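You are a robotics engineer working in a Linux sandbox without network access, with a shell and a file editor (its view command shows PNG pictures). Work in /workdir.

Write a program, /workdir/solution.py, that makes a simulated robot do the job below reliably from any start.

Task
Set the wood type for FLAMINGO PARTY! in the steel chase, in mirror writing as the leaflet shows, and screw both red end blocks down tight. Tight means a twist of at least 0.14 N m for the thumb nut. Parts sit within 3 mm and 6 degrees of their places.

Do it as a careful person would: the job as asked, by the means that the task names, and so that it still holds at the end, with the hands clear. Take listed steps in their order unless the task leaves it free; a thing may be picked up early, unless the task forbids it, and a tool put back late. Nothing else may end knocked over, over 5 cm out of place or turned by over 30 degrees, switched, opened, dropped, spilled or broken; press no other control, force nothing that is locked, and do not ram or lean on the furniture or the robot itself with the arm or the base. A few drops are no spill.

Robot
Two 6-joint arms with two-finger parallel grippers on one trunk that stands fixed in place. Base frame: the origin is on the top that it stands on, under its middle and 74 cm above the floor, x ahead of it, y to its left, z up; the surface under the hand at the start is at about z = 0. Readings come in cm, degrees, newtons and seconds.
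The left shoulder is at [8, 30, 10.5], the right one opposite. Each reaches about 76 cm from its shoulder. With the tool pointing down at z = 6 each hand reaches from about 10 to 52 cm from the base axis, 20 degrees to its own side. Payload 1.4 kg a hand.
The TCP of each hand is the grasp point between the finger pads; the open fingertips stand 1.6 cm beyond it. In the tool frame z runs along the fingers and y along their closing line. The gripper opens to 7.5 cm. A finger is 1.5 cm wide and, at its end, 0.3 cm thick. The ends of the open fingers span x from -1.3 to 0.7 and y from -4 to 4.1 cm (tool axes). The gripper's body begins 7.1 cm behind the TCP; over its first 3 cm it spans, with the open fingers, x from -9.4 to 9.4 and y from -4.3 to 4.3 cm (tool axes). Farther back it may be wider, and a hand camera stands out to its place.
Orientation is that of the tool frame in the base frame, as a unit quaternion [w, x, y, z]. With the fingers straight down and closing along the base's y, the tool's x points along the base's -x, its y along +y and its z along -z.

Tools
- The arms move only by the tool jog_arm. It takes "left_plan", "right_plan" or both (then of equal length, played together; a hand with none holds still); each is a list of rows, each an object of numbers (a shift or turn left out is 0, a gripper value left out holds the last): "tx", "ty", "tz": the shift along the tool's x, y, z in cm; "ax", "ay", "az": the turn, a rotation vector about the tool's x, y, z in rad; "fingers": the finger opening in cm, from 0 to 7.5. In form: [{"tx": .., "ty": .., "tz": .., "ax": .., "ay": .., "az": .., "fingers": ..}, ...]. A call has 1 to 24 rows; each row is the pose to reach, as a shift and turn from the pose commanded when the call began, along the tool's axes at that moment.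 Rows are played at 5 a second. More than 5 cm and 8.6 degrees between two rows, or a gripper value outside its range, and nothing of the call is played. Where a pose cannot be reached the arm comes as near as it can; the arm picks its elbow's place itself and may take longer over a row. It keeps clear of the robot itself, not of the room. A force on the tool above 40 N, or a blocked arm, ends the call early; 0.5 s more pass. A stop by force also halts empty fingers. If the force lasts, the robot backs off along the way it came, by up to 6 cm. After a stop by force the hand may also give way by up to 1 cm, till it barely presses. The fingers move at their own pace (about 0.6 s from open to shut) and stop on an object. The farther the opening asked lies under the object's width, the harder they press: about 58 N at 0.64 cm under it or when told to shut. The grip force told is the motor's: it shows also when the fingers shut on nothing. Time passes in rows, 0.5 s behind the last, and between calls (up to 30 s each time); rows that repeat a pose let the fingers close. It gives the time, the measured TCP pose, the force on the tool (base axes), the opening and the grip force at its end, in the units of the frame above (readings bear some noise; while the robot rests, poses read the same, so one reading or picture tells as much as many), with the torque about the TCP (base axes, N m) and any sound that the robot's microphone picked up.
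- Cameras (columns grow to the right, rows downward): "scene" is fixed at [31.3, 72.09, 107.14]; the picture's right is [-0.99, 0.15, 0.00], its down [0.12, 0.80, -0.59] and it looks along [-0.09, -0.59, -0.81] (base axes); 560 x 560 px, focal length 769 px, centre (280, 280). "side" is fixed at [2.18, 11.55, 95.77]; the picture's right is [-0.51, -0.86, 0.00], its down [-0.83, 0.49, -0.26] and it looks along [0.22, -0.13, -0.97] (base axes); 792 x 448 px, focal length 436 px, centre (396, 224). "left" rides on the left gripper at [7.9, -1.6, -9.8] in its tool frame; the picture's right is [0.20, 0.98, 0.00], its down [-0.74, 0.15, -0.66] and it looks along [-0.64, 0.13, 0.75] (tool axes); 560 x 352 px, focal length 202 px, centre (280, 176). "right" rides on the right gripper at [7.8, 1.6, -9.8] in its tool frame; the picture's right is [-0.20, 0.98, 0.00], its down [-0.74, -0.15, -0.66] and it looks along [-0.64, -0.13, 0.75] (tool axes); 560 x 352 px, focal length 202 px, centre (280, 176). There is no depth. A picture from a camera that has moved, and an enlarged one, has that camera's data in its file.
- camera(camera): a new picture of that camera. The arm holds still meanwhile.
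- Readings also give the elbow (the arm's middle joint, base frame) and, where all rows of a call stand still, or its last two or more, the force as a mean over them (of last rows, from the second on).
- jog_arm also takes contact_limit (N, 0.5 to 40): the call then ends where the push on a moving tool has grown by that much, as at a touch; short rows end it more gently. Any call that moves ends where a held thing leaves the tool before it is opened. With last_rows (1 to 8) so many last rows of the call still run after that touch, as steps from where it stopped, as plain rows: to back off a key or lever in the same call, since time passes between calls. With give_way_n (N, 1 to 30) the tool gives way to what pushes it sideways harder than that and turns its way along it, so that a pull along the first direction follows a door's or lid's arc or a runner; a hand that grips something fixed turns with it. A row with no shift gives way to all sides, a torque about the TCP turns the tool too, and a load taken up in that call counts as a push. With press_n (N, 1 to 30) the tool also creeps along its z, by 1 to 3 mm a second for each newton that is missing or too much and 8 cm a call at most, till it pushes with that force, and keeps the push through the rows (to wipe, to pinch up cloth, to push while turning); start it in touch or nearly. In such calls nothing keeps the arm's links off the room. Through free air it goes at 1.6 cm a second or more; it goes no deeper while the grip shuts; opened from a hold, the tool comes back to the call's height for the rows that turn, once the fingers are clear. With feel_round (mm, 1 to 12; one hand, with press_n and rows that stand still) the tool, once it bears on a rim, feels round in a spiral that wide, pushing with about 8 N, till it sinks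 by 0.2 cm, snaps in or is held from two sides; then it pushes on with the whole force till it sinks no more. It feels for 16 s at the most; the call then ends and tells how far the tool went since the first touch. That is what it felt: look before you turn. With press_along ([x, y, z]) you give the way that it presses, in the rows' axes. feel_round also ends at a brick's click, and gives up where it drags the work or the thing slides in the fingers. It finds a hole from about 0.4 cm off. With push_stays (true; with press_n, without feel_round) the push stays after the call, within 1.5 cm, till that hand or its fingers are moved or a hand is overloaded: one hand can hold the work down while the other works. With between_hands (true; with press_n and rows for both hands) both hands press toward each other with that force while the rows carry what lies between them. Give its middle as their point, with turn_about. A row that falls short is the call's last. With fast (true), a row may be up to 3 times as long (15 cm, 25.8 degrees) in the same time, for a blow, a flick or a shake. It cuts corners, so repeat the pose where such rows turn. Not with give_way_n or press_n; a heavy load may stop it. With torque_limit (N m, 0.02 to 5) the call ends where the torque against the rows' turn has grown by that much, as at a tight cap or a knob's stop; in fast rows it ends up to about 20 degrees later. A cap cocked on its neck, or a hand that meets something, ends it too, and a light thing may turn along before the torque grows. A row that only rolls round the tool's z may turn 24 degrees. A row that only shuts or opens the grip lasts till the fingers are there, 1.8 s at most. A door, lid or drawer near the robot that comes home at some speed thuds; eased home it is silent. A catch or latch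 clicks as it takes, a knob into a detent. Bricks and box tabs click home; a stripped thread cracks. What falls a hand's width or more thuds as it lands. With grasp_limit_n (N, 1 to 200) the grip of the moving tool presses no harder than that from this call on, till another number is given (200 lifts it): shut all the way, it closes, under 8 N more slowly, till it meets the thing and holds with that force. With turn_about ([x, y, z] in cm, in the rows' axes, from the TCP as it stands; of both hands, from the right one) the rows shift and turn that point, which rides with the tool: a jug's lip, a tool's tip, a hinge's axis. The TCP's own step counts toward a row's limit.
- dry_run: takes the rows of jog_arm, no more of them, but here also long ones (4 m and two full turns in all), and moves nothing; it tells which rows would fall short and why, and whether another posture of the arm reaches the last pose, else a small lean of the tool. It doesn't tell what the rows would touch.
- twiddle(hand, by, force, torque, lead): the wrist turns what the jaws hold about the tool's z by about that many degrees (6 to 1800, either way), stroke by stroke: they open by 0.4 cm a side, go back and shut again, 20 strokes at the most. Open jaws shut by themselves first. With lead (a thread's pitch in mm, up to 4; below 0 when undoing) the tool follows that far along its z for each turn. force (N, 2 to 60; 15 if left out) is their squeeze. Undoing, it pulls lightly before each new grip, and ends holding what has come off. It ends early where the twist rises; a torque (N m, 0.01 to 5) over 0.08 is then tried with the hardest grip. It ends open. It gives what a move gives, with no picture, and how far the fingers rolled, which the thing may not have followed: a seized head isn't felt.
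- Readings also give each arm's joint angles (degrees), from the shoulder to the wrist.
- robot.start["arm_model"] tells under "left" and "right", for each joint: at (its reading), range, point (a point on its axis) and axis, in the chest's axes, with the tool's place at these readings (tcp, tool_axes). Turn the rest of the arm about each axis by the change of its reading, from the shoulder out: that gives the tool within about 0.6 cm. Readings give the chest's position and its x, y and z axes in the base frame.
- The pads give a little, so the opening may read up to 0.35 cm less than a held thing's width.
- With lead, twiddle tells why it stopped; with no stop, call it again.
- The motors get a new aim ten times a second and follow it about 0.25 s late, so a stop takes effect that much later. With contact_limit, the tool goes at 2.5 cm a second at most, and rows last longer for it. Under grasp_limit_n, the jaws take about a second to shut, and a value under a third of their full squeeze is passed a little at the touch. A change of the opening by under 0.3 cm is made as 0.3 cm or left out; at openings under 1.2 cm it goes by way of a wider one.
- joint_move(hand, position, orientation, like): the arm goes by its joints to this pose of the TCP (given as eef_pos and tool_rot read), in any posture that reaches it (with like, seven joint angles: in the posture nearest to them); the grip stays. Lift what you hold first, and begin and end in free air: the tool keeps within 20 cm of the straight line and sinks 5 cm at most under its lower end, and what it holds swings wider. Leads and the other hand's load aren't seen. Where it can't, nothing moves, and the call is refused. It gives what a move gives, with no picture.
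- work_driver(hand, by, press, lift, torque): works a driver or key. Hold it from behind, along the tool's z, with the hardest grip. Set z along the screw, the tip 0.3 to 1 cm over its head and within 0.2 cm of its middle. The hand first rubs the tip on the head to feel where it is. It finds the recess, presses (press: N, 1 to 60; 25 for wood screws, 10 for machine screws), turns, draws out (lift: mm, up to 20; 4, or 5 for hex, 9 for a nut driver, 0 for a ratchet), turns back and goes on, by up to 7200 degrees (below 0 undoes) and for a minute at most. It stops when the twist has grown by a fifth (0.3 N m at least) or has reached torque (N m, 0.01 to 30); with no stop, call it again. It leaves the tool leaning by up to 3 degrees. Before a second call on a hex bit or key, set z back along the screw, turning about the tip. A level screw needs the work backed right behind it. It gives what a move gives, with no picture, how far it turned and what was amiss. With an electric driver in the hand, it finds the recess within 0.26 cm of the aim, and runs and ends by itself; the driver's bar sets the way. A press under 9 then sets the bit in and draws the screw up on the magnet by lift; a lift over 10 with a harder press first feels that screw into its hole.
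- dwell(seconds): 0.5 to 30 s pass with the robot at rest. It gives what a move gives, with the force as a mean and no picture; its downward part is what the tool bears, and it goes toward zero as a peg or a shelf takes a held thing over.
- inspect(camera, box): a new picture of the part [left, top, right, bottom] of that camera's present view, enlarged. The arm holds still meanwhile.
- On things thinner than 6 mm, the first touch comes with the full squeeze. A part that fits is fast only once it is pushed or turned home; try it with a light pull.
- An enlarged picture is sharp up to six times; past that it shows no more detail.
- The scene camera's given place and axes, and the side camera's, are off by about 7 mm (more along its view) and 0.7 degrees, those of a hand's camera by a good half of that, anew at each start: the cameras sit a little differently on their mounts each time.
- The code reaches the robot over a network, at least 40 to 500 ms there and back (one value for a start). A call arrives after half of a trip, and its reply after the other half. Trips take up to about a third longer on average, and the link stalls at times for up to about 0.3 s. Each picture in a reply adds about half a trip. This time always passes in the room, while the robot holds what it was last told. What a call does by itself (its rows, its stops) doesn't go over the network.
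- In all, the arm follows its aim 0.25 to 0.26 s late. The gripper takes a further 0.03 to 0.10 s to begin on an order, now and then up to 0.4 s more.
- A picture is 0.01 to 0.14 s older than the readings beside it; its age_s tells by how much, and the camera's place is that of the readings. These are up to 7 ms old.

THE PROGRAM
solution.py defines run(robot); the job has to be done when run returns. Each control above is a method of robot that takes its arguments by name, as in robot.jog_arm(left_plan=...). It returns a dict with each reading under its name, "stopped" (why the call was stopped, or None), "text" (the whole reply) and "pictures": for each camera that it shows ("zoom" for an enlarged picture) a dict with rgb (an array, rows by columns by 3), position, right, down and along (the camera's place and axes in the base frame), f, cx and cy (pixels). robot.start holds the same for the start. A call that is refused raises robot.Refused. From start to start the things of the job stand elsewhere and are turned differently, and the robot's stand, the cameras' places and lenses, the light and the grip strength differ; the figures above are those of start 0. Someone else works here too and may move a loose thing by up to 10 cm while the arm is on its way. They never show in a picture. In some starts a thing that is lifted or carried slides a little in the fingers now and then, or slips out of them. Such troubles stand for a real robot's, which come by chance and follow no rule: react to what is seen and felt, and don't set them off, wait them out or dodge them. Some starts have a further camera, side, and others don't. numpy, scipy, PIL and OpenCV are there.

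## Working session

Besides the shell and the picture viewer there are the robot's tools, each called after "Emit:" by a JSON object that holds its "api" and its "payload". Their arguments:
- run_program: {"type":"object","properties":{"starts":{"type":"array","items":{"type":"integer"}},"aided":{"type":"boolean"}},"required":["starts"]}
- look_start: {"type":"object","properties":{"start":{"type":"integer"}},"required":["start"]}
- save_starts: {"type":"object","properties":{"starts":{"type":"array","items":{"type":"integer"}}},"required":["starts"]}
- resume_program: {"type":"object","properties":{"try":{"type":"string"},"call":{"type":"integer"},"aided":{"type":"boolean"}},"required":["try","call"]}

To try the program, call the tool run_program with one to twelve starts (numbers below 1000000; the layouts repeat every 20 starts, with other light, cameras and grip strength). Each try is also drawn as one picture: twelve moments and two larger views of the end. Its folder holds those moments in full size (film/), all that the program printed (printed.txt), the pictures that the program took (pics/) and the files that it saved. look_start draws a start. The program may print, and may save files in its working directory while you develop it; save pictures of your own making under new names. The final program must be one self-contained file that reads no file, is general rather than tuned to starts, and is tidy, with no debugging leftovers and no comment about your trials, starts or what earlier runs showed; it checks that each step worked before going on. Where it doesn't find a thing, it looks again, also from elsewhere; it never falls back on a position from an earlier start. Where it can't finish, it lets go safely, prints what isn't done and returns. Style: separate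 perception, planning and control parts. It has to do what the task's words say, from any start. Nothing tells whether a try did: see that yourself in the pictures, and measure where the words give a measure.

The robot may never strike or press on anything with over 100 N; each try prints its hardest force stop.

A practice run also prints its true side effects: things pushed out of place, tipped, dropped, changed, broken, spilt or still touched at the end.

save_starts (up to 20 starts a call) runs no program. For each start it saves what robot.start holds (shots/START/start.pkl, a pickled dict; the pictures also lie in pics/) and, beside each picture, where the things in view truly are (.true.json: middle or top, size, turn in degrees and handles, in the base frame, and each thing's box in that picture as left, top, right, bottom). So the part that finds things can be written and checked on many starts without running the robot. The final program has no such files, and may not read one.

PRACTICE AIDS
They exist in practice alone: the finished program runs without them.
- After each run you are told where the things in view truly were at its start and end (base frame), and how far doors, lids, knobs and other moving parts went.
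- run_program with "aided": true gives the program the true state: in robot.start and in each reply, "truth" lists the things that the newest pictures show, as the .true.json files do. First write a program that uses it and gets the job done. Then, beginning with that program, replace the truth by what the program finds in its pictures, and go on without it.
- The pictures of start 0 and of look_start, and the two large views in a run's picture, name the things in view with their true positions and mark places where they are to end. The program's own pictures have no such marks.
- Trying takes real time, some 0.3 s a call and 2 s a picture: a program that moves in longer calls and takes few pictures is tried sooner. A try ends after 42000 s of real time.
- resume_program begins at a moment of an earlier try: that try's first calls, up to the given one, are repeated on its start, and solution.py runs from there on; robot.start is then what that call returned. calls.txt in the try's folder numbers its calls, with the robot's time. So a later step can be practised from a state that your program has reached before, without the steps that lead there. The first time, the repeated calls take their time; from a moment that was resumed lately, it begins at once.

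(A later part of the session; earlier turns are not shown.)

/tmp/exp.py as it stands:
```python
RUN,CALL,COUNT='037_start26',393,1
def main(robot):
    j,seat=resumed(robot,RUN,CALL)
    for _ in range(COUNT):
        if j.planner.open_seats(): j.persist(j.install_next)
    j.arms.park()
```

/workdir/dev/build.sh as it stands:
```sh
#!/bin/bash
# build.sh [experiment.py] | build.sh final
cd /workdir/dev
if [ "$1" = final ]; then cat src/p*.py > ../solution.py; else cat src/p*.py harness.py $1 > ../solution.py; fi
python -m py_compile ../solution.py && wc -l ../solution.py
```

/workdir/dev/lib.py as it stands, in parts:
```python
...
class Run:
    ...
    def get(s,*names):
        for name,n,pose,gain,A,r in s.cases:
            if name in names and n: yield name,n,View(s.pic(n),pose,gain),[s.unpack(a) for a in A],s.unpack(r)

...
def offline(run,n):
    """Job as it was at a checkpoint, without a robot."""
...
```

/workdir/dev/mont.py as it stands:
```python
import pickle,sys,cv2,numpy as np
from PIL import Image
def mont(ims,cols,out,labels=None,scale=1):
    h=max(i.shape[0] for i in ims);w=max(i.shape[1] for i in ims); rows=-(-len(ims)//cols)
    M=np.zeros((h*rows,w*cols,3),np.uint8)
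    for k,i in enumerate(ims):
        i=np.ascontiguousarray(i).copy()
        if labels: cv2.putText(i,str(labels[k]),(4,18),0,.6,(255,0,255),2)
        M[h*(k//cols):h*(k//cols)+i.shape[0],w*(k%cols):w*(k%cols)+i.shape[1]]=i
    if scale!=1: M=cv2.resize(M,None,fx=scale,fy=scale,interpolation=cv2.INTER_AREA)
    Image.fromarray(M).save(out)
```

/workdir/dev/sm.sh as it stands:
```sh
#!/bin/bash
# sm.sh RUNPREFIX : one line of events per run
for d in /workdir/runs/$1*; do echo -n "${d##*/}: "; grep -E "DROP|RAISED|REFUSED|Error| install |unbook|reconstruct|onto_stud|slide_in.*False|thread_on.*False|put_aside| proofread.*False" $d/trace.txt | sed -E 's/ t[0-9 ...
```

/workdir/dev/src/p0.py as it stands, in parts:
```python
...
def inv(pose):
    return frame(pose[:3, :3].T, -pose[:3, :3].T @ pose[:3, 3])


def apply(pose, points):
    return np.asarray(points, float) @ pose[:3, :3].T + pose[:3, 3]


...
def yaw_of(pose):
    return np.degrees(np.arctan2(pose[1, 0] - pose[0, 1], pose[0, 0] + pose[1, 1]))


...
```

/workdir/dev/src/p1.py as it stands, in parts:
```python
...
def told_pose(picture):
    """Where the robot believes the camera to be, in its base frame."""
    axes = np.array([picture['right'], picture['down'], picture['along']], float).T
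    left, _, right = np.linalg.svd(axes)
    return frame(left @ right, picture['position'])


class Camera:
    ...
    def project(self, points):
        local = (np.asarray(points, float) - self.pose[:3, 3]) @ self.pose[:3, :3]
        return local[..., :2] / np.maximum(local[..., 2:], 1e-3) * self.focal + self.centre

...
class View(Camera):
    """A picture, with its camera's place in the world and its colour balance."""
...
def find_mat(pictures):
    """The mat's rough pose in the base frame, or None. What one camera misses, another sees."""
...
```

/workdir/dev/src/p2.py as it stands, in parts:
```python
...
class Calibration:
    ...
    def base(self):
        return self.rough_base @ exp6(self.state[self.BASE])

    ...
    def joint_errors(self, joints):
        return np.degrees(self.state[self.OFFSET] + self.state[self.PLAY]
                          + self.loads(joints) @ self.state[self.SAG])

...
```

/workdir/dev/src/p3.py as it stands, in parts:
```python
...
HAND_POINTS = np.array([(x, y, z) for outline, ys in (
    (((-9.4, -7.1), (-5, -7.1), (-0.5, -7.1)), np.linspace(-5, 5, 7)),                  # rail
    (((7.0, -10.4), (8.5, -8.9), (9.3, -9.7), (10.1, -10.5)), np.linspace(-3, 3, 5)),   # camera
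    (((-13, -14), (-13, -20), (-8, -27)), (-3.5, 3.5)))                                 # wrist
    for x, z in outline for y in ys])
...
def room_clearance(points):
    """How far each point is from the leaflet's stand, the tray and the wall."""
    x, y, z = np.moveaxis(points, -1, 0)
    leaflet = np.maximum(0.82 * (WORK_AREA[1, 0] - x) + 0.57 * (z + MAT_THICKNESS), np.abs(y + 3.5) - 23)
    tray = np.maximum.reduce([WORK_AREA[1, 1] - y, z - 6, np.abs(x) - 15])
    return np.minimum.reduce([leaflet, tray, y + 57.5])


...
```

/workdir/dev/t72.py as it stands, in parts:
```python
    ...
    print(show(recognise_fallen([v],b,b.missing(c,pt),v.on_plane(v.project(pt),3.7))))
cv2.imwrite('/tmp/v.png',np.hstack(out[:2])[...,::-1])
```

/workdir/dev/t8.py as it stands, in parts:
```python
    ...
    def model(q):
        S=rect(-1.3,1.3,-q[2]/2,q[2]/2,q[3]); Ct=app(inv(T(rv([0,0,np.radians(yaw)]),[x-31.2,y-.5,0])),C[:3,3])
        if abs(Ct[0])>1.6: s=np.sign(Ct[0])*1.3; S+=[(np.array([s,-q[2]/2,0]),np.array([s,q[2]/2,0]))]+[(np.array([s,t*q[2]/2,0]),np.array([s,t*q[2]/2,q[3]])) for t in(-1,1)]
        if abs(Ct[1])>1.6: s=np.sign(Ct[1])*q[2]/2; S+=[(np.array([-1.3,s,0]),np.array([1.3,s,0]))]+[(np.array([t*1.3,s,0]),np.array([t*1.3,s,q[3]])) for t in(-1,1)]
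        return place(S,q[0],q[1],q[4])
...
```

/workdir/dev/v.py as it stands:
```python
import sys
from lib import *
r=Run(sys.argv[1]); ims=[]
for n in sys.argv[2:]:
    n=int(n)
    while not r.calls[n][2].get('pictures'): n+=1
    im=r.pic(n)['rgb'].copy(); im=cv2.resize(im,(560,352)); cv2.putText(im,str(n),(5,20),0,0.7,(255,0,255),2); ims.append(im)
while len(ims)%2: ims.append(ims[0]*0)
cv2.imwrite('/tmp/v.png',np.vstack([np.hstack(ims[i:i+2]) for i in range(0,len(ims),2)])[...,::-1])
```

```bash
cd /workdir/dev; sed -n 1,735p src/p1.py | sed -n 330,735p
```

```text
        cv2.fillConvexPoly(stencil, np.int32(16 * (corners[:, 1::-1] / PLAN_STEP + reach)), 1, shift=4)
        _, score, _, cell = cv2.minMaxLoc(cv2.matchTemplate(plan, stencil, cv2.TM_CCORR))
        if score > best[0]:
            best = (score, flat(*(origin + PLAN_STEP * np.array(cell[::-1])), 0, yaw))
    return best[1], best[0] * PLAN_STEP ** 2 / (4 * half.prod())


def find_mat(pictures):
    """The mat's rough pose in the base frame, or None. What one camera misses, another sees."""
    low, high = np.array([0, -70]), np.array([70, 70])
    plans = []
    for picture in pictures:
        view = View(picture, told_pose(picture))
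        plans.append(view.from_above(np.float32(mat_mask(view.rgb)), MAT_THICKNESS, low, high, PLAN_STEP))
    plan = np.minimum(sum(plans), 1) + 0.5 * sum(plans)
    rough, cover = find_rectangle(plan, low, MAT_HALF, range(-20, 21))
    return shift(z=MAT_THICKNESS) @ rough if cover > 0.4 else None


# ======================================================================================
# Perception: the chase, the parts and the fingertips
# ======================================================================================

CHASE_POINTS, CHASE_DIRECTIONS = outline_points(CHASE_HALF, CHASE_TOP, 0.25)
ALL_ATTITUDES = [turn(Z, yaw) @ turn(X, tilt) @ turn(Z, spin)
                 for tilt, spins in ((0, 1), (30, 8), (60, 12), (90, 12), (120, 12), (150, 8), (180, 1))
                 for spin in np.arange(spins) * 360 / spins for yaw in range(0, 360, 18)]
QUARTER_TURNS = [frame(rotation) for rotation in Rotation.create_group('O').as_matrix()]
WALL_PIECE = Shape('piece of a wall', 'steel', 'steel', [Prism([rectangle(0.5, -0.5, 0.5)], -CHASE_TOP, 0)])
WALL_PIECES = ([(x, y, CHASE_TOP) for x in (-4.5, -0.9, 0, 0.9, 4.5) for y in np.linspace(-9.9, 9.9, 21)]
               + [(x, y, CHASE_TOP) for x in np.linspace(-3.6, 3.6, 9) for y in (-9.9, 9.9)])


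def find_edges(view, pixels, normals, sides, reach):
    """Where the colour changes as expected along each normal, as offsets from the pixels.

    sides lists for each point and colour class +1 where the class should lie behind the edge,
    -1 where it should lie ahead of it and 0 where it doesn't matter.
    """
    offsets = np.arange(-reach - 3, reach + 3.01, 0.5)
    probes = pixels[:, None] + normals[:, None] * offsets[:, None]
    likeness = sum(sample(view.colours[name], probes) * sign[:, None] for name, sign in sides.items())
    change = (likeness[:, :-12] + likeness[:, 2:-10] - likeness[:, 10:-2] - likeness[:, 12:]) / 2
    rgb = sample(view.smooth, probes)
    slope = np.linalg.norm(rgb[:, 2:] - rgb[:, :-2], axis=2)
    offsets = offsets[6:-6]
    fitness = np.clip(change, 0, 1) * np.sqrt(slope[:, 5:-5]) * np.exp(-(offsets / reach) ** 2 / 2)
    rows, at = np.arange(len(pixels)), np.argmax(fitness, 1)
    found = change[rows, at] > 0.3
    at = at + np.argmax([slope[rows, at + 5 + k] for k in range(-2, 3)], 0) - 2
    fine = peak_offset(*(slope[rows, at + 5 + k] for k in (-1, 0, 1)))
    return 0.5 * (at + fine) - reach, found & view.inside(pixels, 3)


@dataclass
class Matches:
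    """Points on a thing's edges, and where a view has them along their normals in the picture."""
    view: View
    points: np.ndarray
    normals: np.ndarray
    targets: np.ndarray

    def misses(self, pose):
        return self.targets - (self.view.project(apply(pose, self.points)) * self.normals).sum(1)


def improve_pose(pose, all_matches, sigma, guess, freedom):
    """Gauss-Newton steps that bring edge points onto their targets, held back by a guess."""
    prior = np.diag(1 / freedom ** 2)
    for _ in range(3):
        information, gradient = prior, prior @ log6(inv(pose) @ guess)
        for matches in all_matches:
            misses, pull = matches.misses(pose), matches.view.pull(pose, matches.points, matches.normals)
            weighted = pull.T * robust_weights(misses, sigma) / 8   # neighbouring points err alike
            information, gradient = information + weighted @ pull, gradient + weighted @ misses
        pose = pose @ exp6(np.linalg.solve(information, gradient))
    return pose


def fit_chase(view, guess, slack=0.5, need_end=False):
    """The chase's pose by the outer edges of its top, or None where they don't fit."""
    pose, freedom = guess, spread((slack, slack / 2, 1e-3), (1e-2, 1e-2, 3 * slack))
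    first = np.ceil(slack * view.focal / view.pose[2, 3] + 1)
    for reach in (first, max(3, first // 2), 2, 2):
        pixels, normals = view.across(apply(pose, CHASE_POINTS), CHASE_DIRECTIONS @ pose[:3, :3].T)
        sides = {'steel': np.full(len(pixels), 0.3), 'green': np.full(len(pixels), -0.3)}
        offsets, found = find_edges(view, pixels, normals, sides, reach)
        targets = (pixels * normals).sum(1) + offsets
        matches = Matches(view, CHASE_POINTS[found], normals[found], targets[found])
        pose = improve_pose(pose, [matches], reach / 6, guess, freedom)
    on_side = np.abs(CHASE_DIRECTIONS[found][np.abs(matches.misses(pose)) < 0.7, 1]) > 0.5
    return pose if on_side.sum() >= 25 and (~on_side).sum() >= 20 * need_end else None


def find_chase(view):
    """Looks for the chase all over the mat; both of its ends have to be in the picture."""
    filled = view.colours['steel'] + view.colours['red'] + unexplained(view, 'wood', [])
    plan = view.from_above(filled.clip(0, 1) - view.colours['green'], CHASE_TOP, -MAT_HALF, MAT_HALF, PLAN_STEP)
    rough, cover = find_rectangle(plan, -MAT_HALF, CHASE_HALF, range(-40, 41, 2))
    return fit_chase(view, rough, 1.0, need_end=True) if cover > 0.4 else None


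def judge(views, shape, pose):
    """The part at that pose, with how well the pictures agree."""
    scale, verdicts = 40, []
    for view in views:
        patch = Patch(view, shape, apply(pose, shape.middle), 1.3 * shape.radius + 0.2, scale)
        cover = patch.coverage(shape, pose)
        (body, mark), (body_area, mark_area) = (cover * patch.matches).sum((0, 1)), cover.sum((0, 1))
        quality = (body + mark) / (body_area + mark_area + 1)
        if unit(apply(inv(pose), view.pose[:3, 3]))[2] > 0.35:      # the face shows, and has to fit
            quality = min(quality, (mark + 20) / (mark_area + 20) + 0.4)
        verdicts.append((quality, (cover * patch.votes).sum() / scale ** 2))
    return Part(shape, pose, *np.mean(verdicts, 0))


def match_edges(view, shape, pose, reach, usable):
    """Finds those of a part's usable edges that should show in a view; None if hardly any do."""
    points, directions = (column[usable] for column in shape.edges)
    drawn = view.draw(shape, pose)
    pixels, normals = view.across(apply(pose, points), directions @ pose[:3, :3].T)
    behind, ahead = (drawn[view.index(pixels + k * normals)] for k in (-1.6, 1.6))
    visible = (behind != ahead) & ~view.hidden[view.index(pixels)]
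    if visible.sum() < 12:
        return None
    points, pixels, normals = points[visible], pixels[visible], normals[visible]
    sides = {name: 1.0 * (behind[visible] == label) - (ahead[visible] == label)
             for name, label in ((shape.body, BODY), (shape.mark, MARK))}
    offsets, found = find_edges(view, pixels, normals, sides, reach)
    targets = (pixels * normals).sum(1) + offsets
    return Matches(view, points[found], normals[found], targets[found])


def fit_part(views, shape, guess, freedom, slack=0.3, usable=slice(None)):
    """Moves a part from a guess till its edges lie on those in the pictures."""
    pose, first = guess, max(3, np.ceil(slack * views[0].scale(apply(guess, shape.middle))))
    for reach in (first, max(3, first // 1.5), max(3, first // 3), 3, 2):
        matches = [match_edges(view, shape, pose, reach, usable) for view in views]
        pose = improve_pose(pose, list(filter(None, matches)), reach / 4, guess, freedom)
    return judge(views, shape, pose)


def shortlist(view, point, candidates, slack, count):
    """The best of many (shape, pose) guesses near a point, each slid to its best place."""
    scale = 12
    radius = max(shape.radius for shape, _ in candidates)
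    patch = Patch(view, candidates[0][0], point, 1.15 * radius + slack, scale)
    margin = round(slack * scale)
    ranked = []
    for shape, pose in candidates:
        stencil = patch.coverage(shape, pose)[margin:-margin, margin:-margin]
        _, score, _, at = cv2.minMaxLoc(cv2.matchTemplate(patch.votes, stencil, cv2.TM_CCORR))
        ranked.append((score, shape, pose, (np.array(at) - margin) * patch.FINE))
    ranked.sort(key=lambda entry: -entry[0])
    chosen = []
    for _, shape, pose, slide in ranked:
        if not any(shape is s and angle_between(pose, p) < 18 for s, p in chosen):
            middle = apply(pose, shape.middle)
            moved = patch.camera.on_plane(patch.camera.project(middle) + slide, middle[2])
            chosen.append((shape, shift(*(moved - middle)) @ pose))
        if len(chosen) == count:
            break
    return chosen


def recognise(view, bench, colour, point):
    """The loose part of that colour near a point, by trying every kind in every direction."""
    excess = np.abs(point[:2]) - MAT_HALF
    outward = np.eye(3)[np.argmax(excess)] * np.sign(point)
    candidates = []
    for shape in SHAPES_BY_COLOUR[colour]:
        for tilt in (0, 20) if -0.8 < excess.max() < 2 else (0,):
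            for yaw in range(0, 1 if shape is NUT else 360, 15):
                attitude = turn(np.cross(Z, outward), tilt) @ turn(Z, yaw)
                candidates.append((shape, bench.rest(shape, point, attitude)[0]))
    fits = [fit_loose([view], bench, *entry) for entry in shortlist(view, point, candidates, 1.2, 6)]
    part = confirm(view, best_of(fits))
    missing = bench.missing(colour, point)
    if part.quality >= GOOD_FIT + 0.1 or not 0 < len(missing) <= 3:
        return part
    on_mat, on_chase, on_type = (view.on_plane(view.project(point), z) for z in (1.0, 2.0, 3.7))
    middles = [on_mat if bench.beside_chase(on_chase) > 1 else on_chase]
    if any(np.linalg.norm(other.centre[:2] - on_type[:2]) < 2 for other in bench.fixed()):
        middles.append(on_type)
    fallen = [recognise_fallen([view], bench, missing, middle) for middle in middles]
    return best_of(fallen + [part] * bool(is_new(view, part, bench.fixed())))


def surroundings(bench, point):
    """The parts that are known for certain, and the chase's walls if a point lies near them."""
    walls = [Part(WALL_PIECE, bench.chase @ shift(*at)) for at in WALL_PIECES if bench.beside_chase(point) < 3]
    return [part for part in bench.parts() if part.certain] + walls


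def behind_type(view, bench, shape, pose):
    """The view of a part at its seat. An end block lies so low that the set type may hide some of it."""
    if shape is not END_BLOCK:
        return view
    blocks = [part for part in bench.fixed() if part.shape.body == 'wood']
    return in_context(view, blocks, shape.body, apply(pose, shape.middle))


def in_context(view, others, colour, point):
    """The view, with what those other parts hide and explain of a part at a point."""
    shown = [part for part in others if view.shows(part.centre, -part.shape.radius)]
    expected, hidden = np.zeros((2, *view.size[::-1]), np.uint8)
    for part in sorted(shown, key=lambda part: -view.depth(part.centre)):
        drawn = view.draw(part.shape, part.pose)
        if part.shape.body == colour:
            expected = np.where(drawn, drawn, expected)
        if view.depth(part.centre) < view.depth(point):
            hidden |= drawn
    play = np.ones((round(0.2 * view.scale(point)) | 1,) * 2)
    shape, result = SHAPES_BY_COLOUR[colour][0], copy(view)
    result.hidden, result.known_scores = hidden > 0, {}
    result.accounted = sum(view.colours[name] * cv2.dilate(np.uint8(expected == label), play)
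                           for name, label in ((shape.body, BODY), (shape.mark, MARK)))
    return result


def recognise_fallen(views, bench, shapes, middle, guesses=()):
    """A part of one of these kinds in any attitude, also where it lies on the chase or its type."""
    views = [in_context(view, surroundings(bench, middle), shapes[0].body, middle) for view in views]
    candidates = [(shape, shift(*middle) @ attitude @ shift(*-shape.middle))
                  for shape in shapes for attitude in ALL_ATTITUDES]
    guesses = [*guesses, *(entry for view in views for entry in shortlist(view, middle, candidates, 1.2, 8))]
    fits = [fit_fallen(views, bench, *entry) for entry in guesses]
    for _ in range(2):      # a box looks much the same on any of its faces: try them all
        best = best_of(fits)
        turned = [judge(views, shape, best.pose @ shift(*best.shape.middle) @ quarter @ shift(*-shape.middle))
                  for shape in shapes for quarter in QUARTER_TURNS]
        fits += [fit_fallen(views, bench, part.shape, part.pose) for part in sorted(turned, key=merit)[-6:]]
    best = best_of(fits)
    return replace(confirm(views[0], best), certain=False) if best.is_upright else best


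def fit_fallen(views, bench, shape, pose, freedom=spread(0.7, 15)):
    """Fits a part that may lean on anything."""
    part = fit_part(views, shape, pose, freedom, 0.45)
    if shape is NUT:
        axis = part.pose[:3, 2] * np.sign(part.pose[2, 2])
        level = unit(np.cross(Z + 1e-3 * X, axis))
        part.pose = frame(np.c_[level, np.cross(axis, level), axis], part.centre) @ shift(*-shape.middle)
    core = apply(part.pose, 0.7 * shape.corners + 0.3 * shape.middle)
    if (core[:, 2] < bench.floor(core)).any():
        part.evidence *= 0.7
    if not bench.is_on_chase(part):
        lying = bench.fallen(shape, part.pose)
        middle = views[0].on_plane(views[0].project(part.centre), lying.centre[2])
        resting = fit_loose(views, bench, shape, shift(*(middle - lying.centre)) @ lying.pose)
        part = resting if resting.quality > part.quality - 0.06 / len(views) else part
    return replace(part, certain=False)


def fit_loose(views, bench, shape, pose):
    """Fits a loose part, given that it rests on something."""
    return fit_part(views, shape, *bench.rest(shape, apply(pose, shape.middle), frame(pose[:3, :3])))


def reconstruct(views, bench, part):
    """How a part that has gone astray truly lies, by views from several sides."""
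    colour, others = part.shape.body, bench.parts()
    grid = np.mgrid[-2:2:0.2, -2:2:0.2, 0.2:4.4:0.2].reshape(3, -1).T + part.centre * (1, 1, 0)
    votes = sum(sample(cv2.GaussianBlur(unexplained(view, colour, others), (0, 0), 0.7 * view.scale(part.centre)),
                       view.project(grid)) for view in views)
    middle = grid[np.argmax(votes - 0.02 * np.linalg.norm(grid - part.centre, axis=1))]
    shapes = bench.missing(colour, part.centre)[:4] or [part.shape]
    return recognise_fallen(views, bench, shapes, middle, [(part.shape, part.pose)])


def confirm(view, part):
    """Says how certain a part's kind is. A letter with no top or bottom stays the way it lies."""
    part = replace(part, certain=part.quality > GOOD_FIT + 0.06 and view.elevation(part.centre) > 33)
    if part.shape in LOOKALIKES:
        part = tell_by_gap(view, part)
    if part.shape.name in SAME_UPSIDE_DOWN and part.pose[0, 0] < 0:
        return replace(part, pose=part.pose @ turn(Z, 180))
    return part


def tell_by_gap(view, part):
    """Tells I from ! by the gap over the dot."""
    patch = Patch(view, part.shape, part.centre, 2.2, 50)
    bar = patch.coverage(TYPE['I'], part.pose)
    woodiness = []
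    for pose in (part.pose, part.pose @ turn(Z, 180)):
        gap = np.uint8(patch.coverage(TYPE['!'], pose)[..., 0] - bar[..., 0] > 0.9)
        core = cv2.erode(gap, np.ones((5, 5))) > 0
        if core.sum() < 15:
            return replace(part, certain=False)
        woodiness.append((patch.votes[core].mean(0) @ (0.5, -0.5), pose))
    most, pose = max(woodiness, key=lambda entry: entry[0])
    return replace(part, shape=TYPE['!' if most > 0 else 'I'], pose=pose, certain=part.certain and abs(most) > 0.4)


def identify(view, bench, part):
    """A second, closer opinion on a known part: its kind, its way round and its exact pose."""
    middle, colour = part.centre, part.shape.body
    if bench.is_astray(part) or bench.beside_chase(middle) < 2.5:
        view = in_context(view, surroundings(bench, middle), colour, middle)
    if bench.is_astray(part):
        return fit_fallen([view], bench, part.shape, part.pose, spread(0.04, 1))
    attitudes = [frame(part.pose[:3, :3]) @ turn(Z, yaw) for yaw in (0, 180)[:1 + (colour == 'wood')]]
    candidates = [(shape, bench.rest(shape, middle, attitude)[0])
                  for shape in SHAPES_BY_COLOUR[colour] for attitude in attitudes]
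    fits = [fit_loose([view], bench, *entry) for entry in shortlist(view, middle, candidates, 0.9, 4)]
    found = confirm(view, best_of(fits))
    if found.quality > GOOD_FIT + 0.1 and part.may_be(found.shape):
        return found
    return best_of([found, recognise(view, bench, colour, middle)])


def fit_held(view, tool, shape, hold):
    """A part between the fingers. It can only have slid along the pads or swung between them."""
    closing, along = np.abs(hold[1:3, :3]) > 0.7
    sideways = apply(hold, shape.edges[0])[:, 1] * np.sign(apply(inv(tool), view.pose[:3, 3])[1])
    off_pads = sideways < sideways.max() - 0.25     # the finger on the camera's side hides a strip
    freedom = spread(np.where(closing, 0.1, np.where(along, 0.08, 0.2)), np.where(closing, 4, 1))
    part = fit_part([view], shape, tool @ hold, freedom, usable=off_pads)
    if part.quality > 0.62 and distance(part.pose, tool @ hold) < 0.4:
        return part
    swings = [(shape, tool @ turn(Y, angle, Z * 1.2) @ hold) for angle in range(-48, 49, 8)]
    freedom = spread(np.where(closing, 0.06, 0.6), np.where(closing, 12, 1.5))
    fits = [fit_part([view], shape, pose, freedom)
            for _, pose in shortlist(view, apply(tool @ hold, shape.middle), swings, 1.0, 3)]
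    return max([part] + fits, key=lambda fit: merit(fit) * np.exp(-angle_between(fit.pose, tool @ hold) / 90))


def fit_seated(view, shape, pose):
    """A part in the chase: type may stand off along its row, a part on a stud may stand high."""
    play = (0.15, 0.5, 0.1) if shape.body == 'wood' else (0.07, 0.07, 0.6)
    part = fit_part([view], shape.when_seated, pose, spread(play, 3), 0.5)
    if shape.body == 'wood':    # its neighbours hide its body: only the face counts
        part = judge([view], replace(shape, prisms=shape.prisms[1:]), part.pose)
    return replace(part, shape=shape)


def merit(part):
    return part.evidence * abs(part.quality)


def best_of(parts):
    return max(parts, key=merit)


def is_gone(view, part):
    """True where the picture shows mostly bare mat or table in a part's place."""
    covered = view.draw(part.shape, part.pose) > 0
    return (view.colours['green'] + view.colours['steel'])[covered].mean() > 0.4


def explained(view, colour, parts):
    """The pixels that those of these parts take up which have that colour."""
    mask = np.zeros(view.size[::-1], np.uint8)
    for part in parts:
        if part.shape.body == colour and view.shows(part.centre, -part.shape.radius):
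            mask |= view.draw(part.shape, part.pose)
    return cv2.dilate(mask, np.ones((3, 3))) > 0


def is_new(view, part, known):
    """False where a part that was made out is mostly just one of the known ones again."""
    covered = view.draw(part.shape, part.pose) > 0
    apart = all(np.linalg.norm(other.centre - part.centre) > (3 if other.shape is part.shape else 1)
                for other in known)
    return apart and part.quality > 0.88 or explained(view, part.shape.body, known)[covered].sum() < 0.6 * covered.sum()


def unexplained(view, colour, known):
    """How much each pixel looks like a part of that colour, other than the known ones."""
    image = view.colours[colour].copy()
    if colour == 'wood':
        image += view.colours['ink'] * ramp(cv2.blur(image, (7, 7)), 0.15, 0.4)
    image[explained(view, colour, known)] = 0
    return image


def spots(view, colour, known):
    """Places in the work area where a colour shows that the known parts don't explain."""
    step, height = 0.25, 0.7 if colour == 'brass' else 1.2
    plan = view.from_above(unexplained(view, colour, known), height, WORK_AREA[0] - 2, WORK_AREA[1] + 2, step)
    plan = cv2.GaussianBlur(plan, (0, 0), 0.8 / step)
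    peaks = np.argwhere((plan == cv2.dilate(plan, np.ones((9, 9)))) & (plan > 0.27))
    points = np.c_[WORK_AREA[0] - 2 + step * peaks, np.full(len(peaks), height)]
    within = ((points[:, :2] > WORK_AREA[0]) & (points[:, :2] < WORK_AREA[1])).all(1)
    return points[within][np.argsort(-plan[tuple(peaks[within].T)])]


def find_fingertip(view, expected):
    """The pixel of a fingertip's outermost corner, which points to the top of the picture."""
    scale = view.focal / 13
    dark = cv2.morphologyEx(np.uint8(view.colours['ink'] > 0.5), cv2.MORPH_OPEN, np.ones((3, 3)))
    _, pieces = cv2.connectedComponents(dark)
    rows, columns = np.indices(dark.shape)
    near = np.hypot(columns - expected[0], rows - expected[1]) < 1.8 * scale
    fingers = np.intersect1d(pieces[near], pieces[-1])
    finger = near & np.isin(pieces, fingers[fingers > 0])
    if not finger.any():
        return None
    top = rows[finger].min()
    slices = [columns[finger & (rows == round(top + cm * scale))] for cm in (0.12, 0.4)]
    if not (0.12 < len(slices[0]) / scale < 0.55 and 0.3 < len(slices[1]) / scale < 0.95):
        return None
    return np.array([slices[0].mean(), top - 0.5])
```

```bash
cd /workdir/dev; cat > t75.py <<'E'
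from lib import *
R=Run('043_start135')
j,seat=offline('043_start135',358)
for n in range(352,362):
    name,args,rep=R.calls[n][:3]
    if isinstance(rep,dict) and 'left_joint angles' in rep:
        print(n,name,rep['left_joint angles'],rep['left_elbow'],rep['left_eef_pos'],rep['right_eef_pos'],rep.get('stopped'))
print(R.calls[358][2]['text'])
h=j.arms.hands['left']; K=h.kinematics
print('base',h.model.base[:3,3],yaw_of(h.model.base)); print(K.points,K.axes,K.home,K.home_tool)
q=np.array(R.calls[358][2]['left_joint angles'],float)[K.JOINTS]
# joint points
def pts(q):
    ang=np.radians(q-K.home); P=np.eye(4); out=[]
    for i,g in enumerate(K.generators):
        out.append(apply(P,K.points[i])); P=P@(np.eye(4)+np.sin(ang[i])*g+(1-np.cos(ang[i]))*g@g)
    return np.array(out),P@K.home_tool
qq=q+h.model.joint_errors(q)
p,T=pts(qq); W=apply(h.model.base,p); print(W, room_clearance(W)); T=h.model.base@T
print(apply(inv(T),W))
H=apply(T,HAND_POINTS); c=room_clearance(H); print(c.min(),HAND_POINTS[c.argmin()],H[c.argmin()], H[:,2].min())
E
python t75.py; python v.py 043_start135 356; ls /workdir/runs/043_start135/film | head -20
```

```text
352 jog_arm [25.0, 3.0, 0.0, 120.3, 35.4, 49.5, -55.3] [9.1, 28.6, 36.91] [32.45, 8.77, 6.64] [21.63, -48.59, 11.76] None
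354 jog_arm [17.5, 31.2, 0.0, 88.8, 64.3, 50.9, 33.9] [20.91, 25.33, 33.11] [35.51, 7.69, 7.63] [21.63, -48.59, 11.76] None
355 jog_arm [14.5, 42.4, 0.0, 75.9, 76.0, 51.3, 71.2] [25.2, 25.0, 30.01] [39.82, 7.15, 6.82] [21.63, -48.59, 11.76] None
358 jog_arm [14.5, 42.9, 0.0, 76.5, 73.0, 51.3, 71.2] [25.3, 24.99, 29.81] [40.36, 7.01, 5.97] [21.66, -48.59, 11.75] stopped in row 4 (left hand): the arm was blocked; the commanded pose is now the measured one
359 jog_arm [14.5, 42.9, 0.0, 76.5, 73.0, 51.3, 71.2] [25.3, 24.99, 29.81] [40.36, 7.01, 5.97] [21.66, -48.59, 11.75] None
360 jog_arm [14.5, 42.9, 0.0, 75.2, 75.0, 51.3, 71.1] [25.31, 25.01, 29.89] [40.31, 7.03, 6.61] [21.66, -48.59, 11.75] None
t: 422.6
left_eef_pos: [40.36, 7.01, 5.97]
left_tool_rot: [-0.299, -0.477, 0.809, -0.172]
left_wrist_force: [-0.3, 0.1, 0.3]
left_torque: [-0.04, -0.04, -0.02]
left_width: 2.51
left_finger_force: 54.2
left_joint angles: [14.5, 42.9, 0.0, 76.5, 73.0, 51.3, 71.2]
left_elbow: [25.3, 24.99, 29.81]
right_eef_pos: [21.66, -48.59, 11.75]
right_tool_rot: [0.008, 0.438, 0.899, 0.007]
right_wrist_force: [-0.7, -0.4, 0.0]
right_torque: [0.01, -0.03, 0.01]
right_width: 7.48
right_finger_force: 0.1
right_joint angles: [-50.8, 2.8, 0.0, 103.3, 73.4, 88.9, 1.1]
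right_elbow: [8.1, -32.6, 36.9]
left joints allow a turn about the tool's z of: [200.0, -40.0]
the left forearm leant on something, up to 13 N
chest position: [0.0, -0.02, 10.49]
chest axes: [[1.0, 0.0, 0.0], [0.0, 1.0, 0.0], [0.0, 0.0, 1.0]]
stops so far: 1
stopped in row 4 (left hand): the arm was blocked; the commanded pose is now the measured one
base [-31.7    9.33  -0.62] 0.4090427612162728
[[ 6.   29.98  6.4 ]
 [ 8.   29.96 10.49]
 [19.3  29.87 34.35]
 [44.5  29.68 35.39]
 [48.27 29.65 27.9 ]
 [44.24 29.66 24.46]] [[ 0.    0.   -1.  ]
 [ 0.01  1.    0.  ]
 [ 0.01  1.    0.  ]
 [ 0.01  1.    0.  ]
 [ 1.   -0.01 -0.02]
 [ 0.02  0.01  1.  ]] [ 0.44 25.34 76.07 79.97 89.64  0.5 ] [[-1.   -0.   -0.02 39.52]
 [-0.    1.   -0.01 29.58]
 [ 0.02 -0.01 -1.   11.47]
 [ 0.    0.    0.    1.  ]]
[[-25.98  39.35   5.84]
 [-24.08  38.85   9.95]
 [ -6.75  34.31  29.34]
 [ 16.8   28.24  22.67]
 [ 19.29  27.62  14.68]
 [ 14.51  26.6   12.65]] [10.98  9.08 23.34 13.26  8.12  9.43]
[[ -0.55  41.66  -3.25]
 [  1.6   39.61  -6.7 ]
 [  9.75  21.6  -24.19]
 [ -0.1   -1.56 -22.45]
 [ -5.75  -3.71 -16.64]
 [ -4.41  -0.   -13.1 ]]
2.4824513208093038 [-13.    3.5 -14. ] [15.25 34.52  7.78] 4.654246479319168
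00_0s.png
01_47s.png
02_109s.png
03_178s.png
04_276s.png
05_429s.png
06_655s.png
07_783s.png
08_970s.png
09_1200s.png
10_1482s.png
11_1739s.png
```

View /workdir/runs/043_start135/film/05_429s.png

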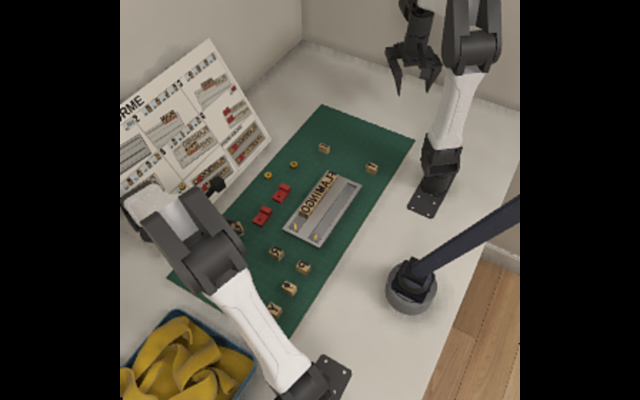

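```bash
cd /workdir; ls shots | head -30; ls shots/15 shots/15/pics; python - <<'E'
import json,glob
for f in sorted(glob.glob('/workdir/shots/15/pics/*scene*.true.json')):
    for t in (lambda d: d if isinstance(d,list) else d.get('things',d))(json.load(open(f))):
        s=json.dumps(t)
        if 'type' not in s[:40]: print(s[:260])
E
```

```text
0
1
10
11
12
13
14
15
16
17
18
19
2
3
4
5
6
7
8
9
shots/15:
pics
start.pkl

shots/15/pics:
000_left.json
000_left.png
000_left.true.json
000_right.json
000_right.png
000_right.true.json
000_scene.json
000_scene.png
000_scene.true.json
000_side.json
000_side.png
000_side.true.json
{"name": "letter block", "centre": [21.7, -31.6, 1.8], "size": [1.6, 2.6, 2.3], "yaw": -90.0, "tilt": 0, "foot_top_z": [0.6, 2.9], "box": [354, 207, 371, 225]}
{"name": "letter block", "centre": [28.7, -26.0, 1.8], "size": [1.6, 2.6, 2.3], "yaw": -90.0, "tilt": 0, "foot_top_z": [0.6, 2.9], "box": [307, 212, 323, 230]}
{"name": "letter block", "centre": [35.7, 12.6, 1.8], "size": [2.0, 2.6, 2.3], "yaw": -90.0, "tilt": 0, "foot_top_z": [0.6, 2.9], "box": [148, 351, 166, 370]}
{"name": "letter block", "centre": [25.9, -30.8, 1.8], "size": [2.1, 2.6, 2.3], "yaw": 178.0, "tilt": 0, "foot_top_z": [0.6, 2.9], "box": [332, 201, 349, 221]}
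{"name": "letter block", "centre": [35.7, 7.0, 1.8], "size": [1.2, 2.6, 2.3], "yaw": -90.0, "tilt": 0, "foot_top_z": [0.6, 2.9], "box": [167, 327, 186, 346]}
{"name": "letter block", "centre": [28.7, -37.2, 1.8], "size": [1.8, 2.6, 2.3], "yaw": -90.0, "tilt": 0, "foot_top_z": [0.6, 2.9], "box": [335, 176, 351, 193]}
{"name": "letter block", "centre": [35.7, -31.6, 1.8], "size": [2.0, 2.6, 2.3], "yaw": -90.0, "tilt": 0, "foot_top_z": [0.6, 2.9], "box": [289, 180, 306, 198]}
{"name": "letter block", "centre": [28.7, 12.6, 1.8], "size": [2.0, 2.6, 2.3], "yaw": -90.0, "tilt": 0, "foot_top_z": [0.6, 2.9], "box": [179, 372, 203, 396]}
{"name": "flamingo block", "centre": [28.7, 18.2, 1.8], "size": [2.0, 2.6, 2.3], "yaw": -90.0, "tilt": 0, "foot_top_z": [0.6, 2.9]}
{"name": "letter block", "centre": [21.7, 7.0, 1.8], "size": [1.7, 2.6, 2.3], "yaw": -90.0, "tilt": 0, "foot_top_z": [0.6, 2.9], "box": [240, 365, 260, 388]}
{"name": "letter block", "centre": [17.4, -43.5, 1.5], "size": [2.0, 2.6, 2.3], "yaw": 149.0, "tilt": 15, "foot_top_z": [0.0, 3.1], "box": [400, 179, 408, 195]}
{"name": "letter block", "centre": [28.7, 7.0, 1.8], "size": [1.9, 2.6, 2.3], "yaw": -90.0, "tilt": 0, "foot_top_z": [0.6, 2.9], "box": [201, 344, 223, 367]}
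{"name": "letter block", "centre": [21.7, -26.0, 1.8], "size": [1.8, 2.6, 2.3], "yaw": -90.0, "tilt": 0, "foot_top_z": [0.6, 2.9], "box": [340, 226, 358, 245]}
{"name": "letter block", "centre": [21.7, 18.2, 1.8], "size": [1.9, 2.6, 2.3], "yaw": -90.0, "tilt": 0, "foot_top_z": [0.6, 2.9], "box": [196, 425, 219, 449]}
{"name": "exclamation block", "centre": [35.7, -26.0, 1.8], "size": [1.2, 2.6, 2.3], "yaw": -90.0, "tilt": 0, "foot_top_z": [0.6, 2.9], "box": [275, 199, 290, 215]}
```

```bash
cd /workdir/dev; cat > t76.py <<'E'
from lib import *
ims=[]
for s in range(20):
    st=pickle.load(open(f'/workdir/shots/{s}/start.pkl','rb'))
    P=st['pictures']; mat=find_mat(P.values())
    cam='side' if 'side' in P else 'scene'
    v=View(P[cam],inv(mat)@told_pose(P[cam]))
    im=np.ascontiguousarray(P[cam]['rgb']).astype(np.uint8).copy()
    up=np.array([0.57,0,0.82])
    a=np.array([16.8,-26.5,-0.6]); b=np.array([16.8,19.5,-0.6])
    poly=np.array([a,b,b+25*up,a+25*up])
    cv2.polylines(im,[np.int32(v.project(poly))],True,(255,0,255),1)
    poly=np.array([[-15,-33,0],[15,-33,0],[15,33,0],[-15,33,0]],float)
    cv2.polylines(im,[np.int32(v.project(poly))],True,(0,255,255),1)
    c=v.project(np.array([12.,0,0]))
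    M=np.c_[np.eye(2)*0.62,np.array([150,130])-0.62*c]
    im=cv2.warpAffine(im,M,(300,260)); cv2.putText(im,str(s),(4,14),0,0.5,(255,0,0),1)
    ims.append(im)
G=np.vstack([np.hstack(ims[i:i+5]) for i in range(0,20,5)])
cv2.imwrite('/tmp/v.png',G[...,::-1])
E
python t76.py
```

```text
(no output)
```

View /tmp/v.png

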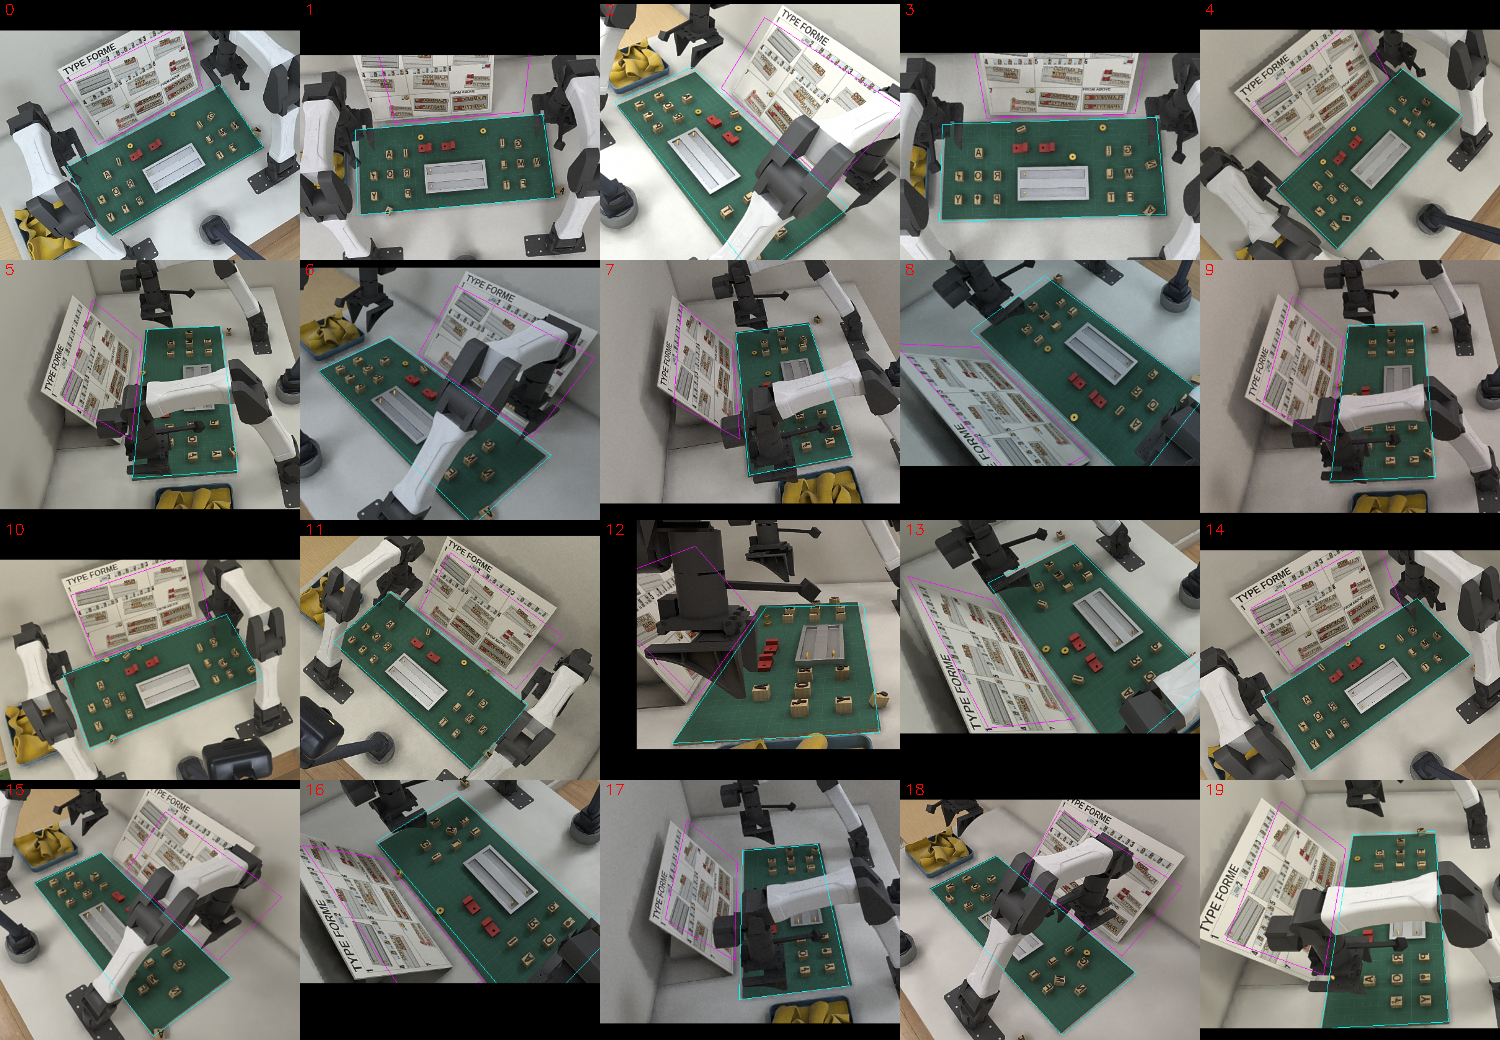

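```bash
cd /workdir/dev; W=150 ./sm.sh 043 | sed -n '/start130/,/start132/p' | head -60; cat tr.sh; cat res.sh; cat e11.py
```

```text
043_start130: #58 DROP F -4.76,-15.30 #59 dropped #78 R:F? q0.98 t48 #87 F regrasp aside #111 R:F? q0.91 t89 #120 F regrasp aside [F] #161 DROP L -2.15,-12.82 #162 dropped [L] #205 DROP A -1.56,-3.62 #206 dropped #228 R:A? q0.35 t25 #238 A regrasp aside #273 slide_in False #287 slide_in False #301 slide_in False #315 slide_in False #320 A regrasp aside #347 R:A? q0.66 t21 #364 slide_in False #378 slide_in False #392 slide_in False #406 slide_in False #411 A regrasp aside #445 slide_in False #459 slide_in False #473 slide_in False #487 slide_in False #492 A regrasp aside #515 R:A? q0.45 t20 #532 slide_in False #546 slide_in False #555 A regrasp aside #579 R:A? q0.83 t59 #589 A regrasp aside [A,M] #654 ! was taken for I #673 I regrasp aside [I,N,G,O,fl] #811 DROP P -6.48,4.43 #812 dropped #835 R:P? q0.83 t41 #843 P regrasp aside [P,A] #921 DROP R -3.73,6.04 #922 dropped #948 R:R? q0.88 t0 [R,T,Y,!] #1070 R:balloon? q0.91 t18 [ba,en,en] #1183 DROP thumb nut 6.40,13.83 #1184 dropped [th] #1344 DROP thumb nut -3.18,6.40 #1345 dropped #1371 R:thumb nut? q0.91 t89 #1378 fingers didnt shut on thumb nut #1399 R:thumb nut? q0.08 t61 #1399 no hand can take thumb nut #1420 R:thumb nut? q0.95 t89 #1431 thumb nut regrasp aside [th] 
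043_start132: [F] #72 L isnt where it was [L] #108 DROP A -1.76,-8.36 #109 dropped #133 R:A? q0.95 t89 [A] #174 R:A? q0.95 t89 [M] #207 R:A? q0.95 t89 #212 ! was taken for I #225 R:A? q0.95 t89 #237 DROP I 2.67,1.31 #238 dropped #263 R:A? q0.95 t89 aside [I] #326 DROP N 0.61,-18.47 #327 dropped [N,G,O,fl] #434 DROP P -6.56,-0.11 #435 dropped #458 R:P? q0.84 t62 #466 P regrasp aside [P,A,R,T,Y,!] #641 R:balloon? q0.91 t22 #650 balloon regrasp aside [ba,en] #751 DROP end block 0.37,5.98 #752 dropped #785 R:end block? q0.85 t90 #793 end block regrasp aside #827 R:end block? q0.86 t89 #838 end block regrasp aside #864 end block regrasp aside [en] #920 DROP thumb nut 2.55,2.80 #921 dropped [th,th] 
#!/bin/bash
# tr.sh RUN from to [grep -v pattern]
awk -v a=$2 -v b=$3 '{n=substr($1,2)+0; if(n>=a&&n<=b)print}' /workdir/runs/$1/trace.txt | grep -Ev "${4:-glide|fit_chase|  look |CKPT|recover|report  inter}" | sed -E 's/ t[0-9]+ / /; s/ +/ /g' | cut -c1-${W:-190}
#!/bin/bash
# res.sh RUN CALL COUNT [exp]
(echo "RUN,CALL,COUNT='$1',$2,$3"; cat ${4:-e6.py}) > /tmp/exp.py; ./build.sh /tmp/exp.py
def main(robot):
    now=dict(robot.start)
    j,seat=resumed(robot,RUN,CALL); j.load=None
    for h in j.arms.hands.values(): h.read(now); h.aim=h.joints; h.aim_known=False; h.is_shut=False
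    j.last_seen=j.arms.hands[j.arms.busy_side].pose[:3,3]; j.upset=True
    for _ in range(COUNT):
        if j.planner.open_seats(): j.persist(j.install_next)
    j.arms.park()
```

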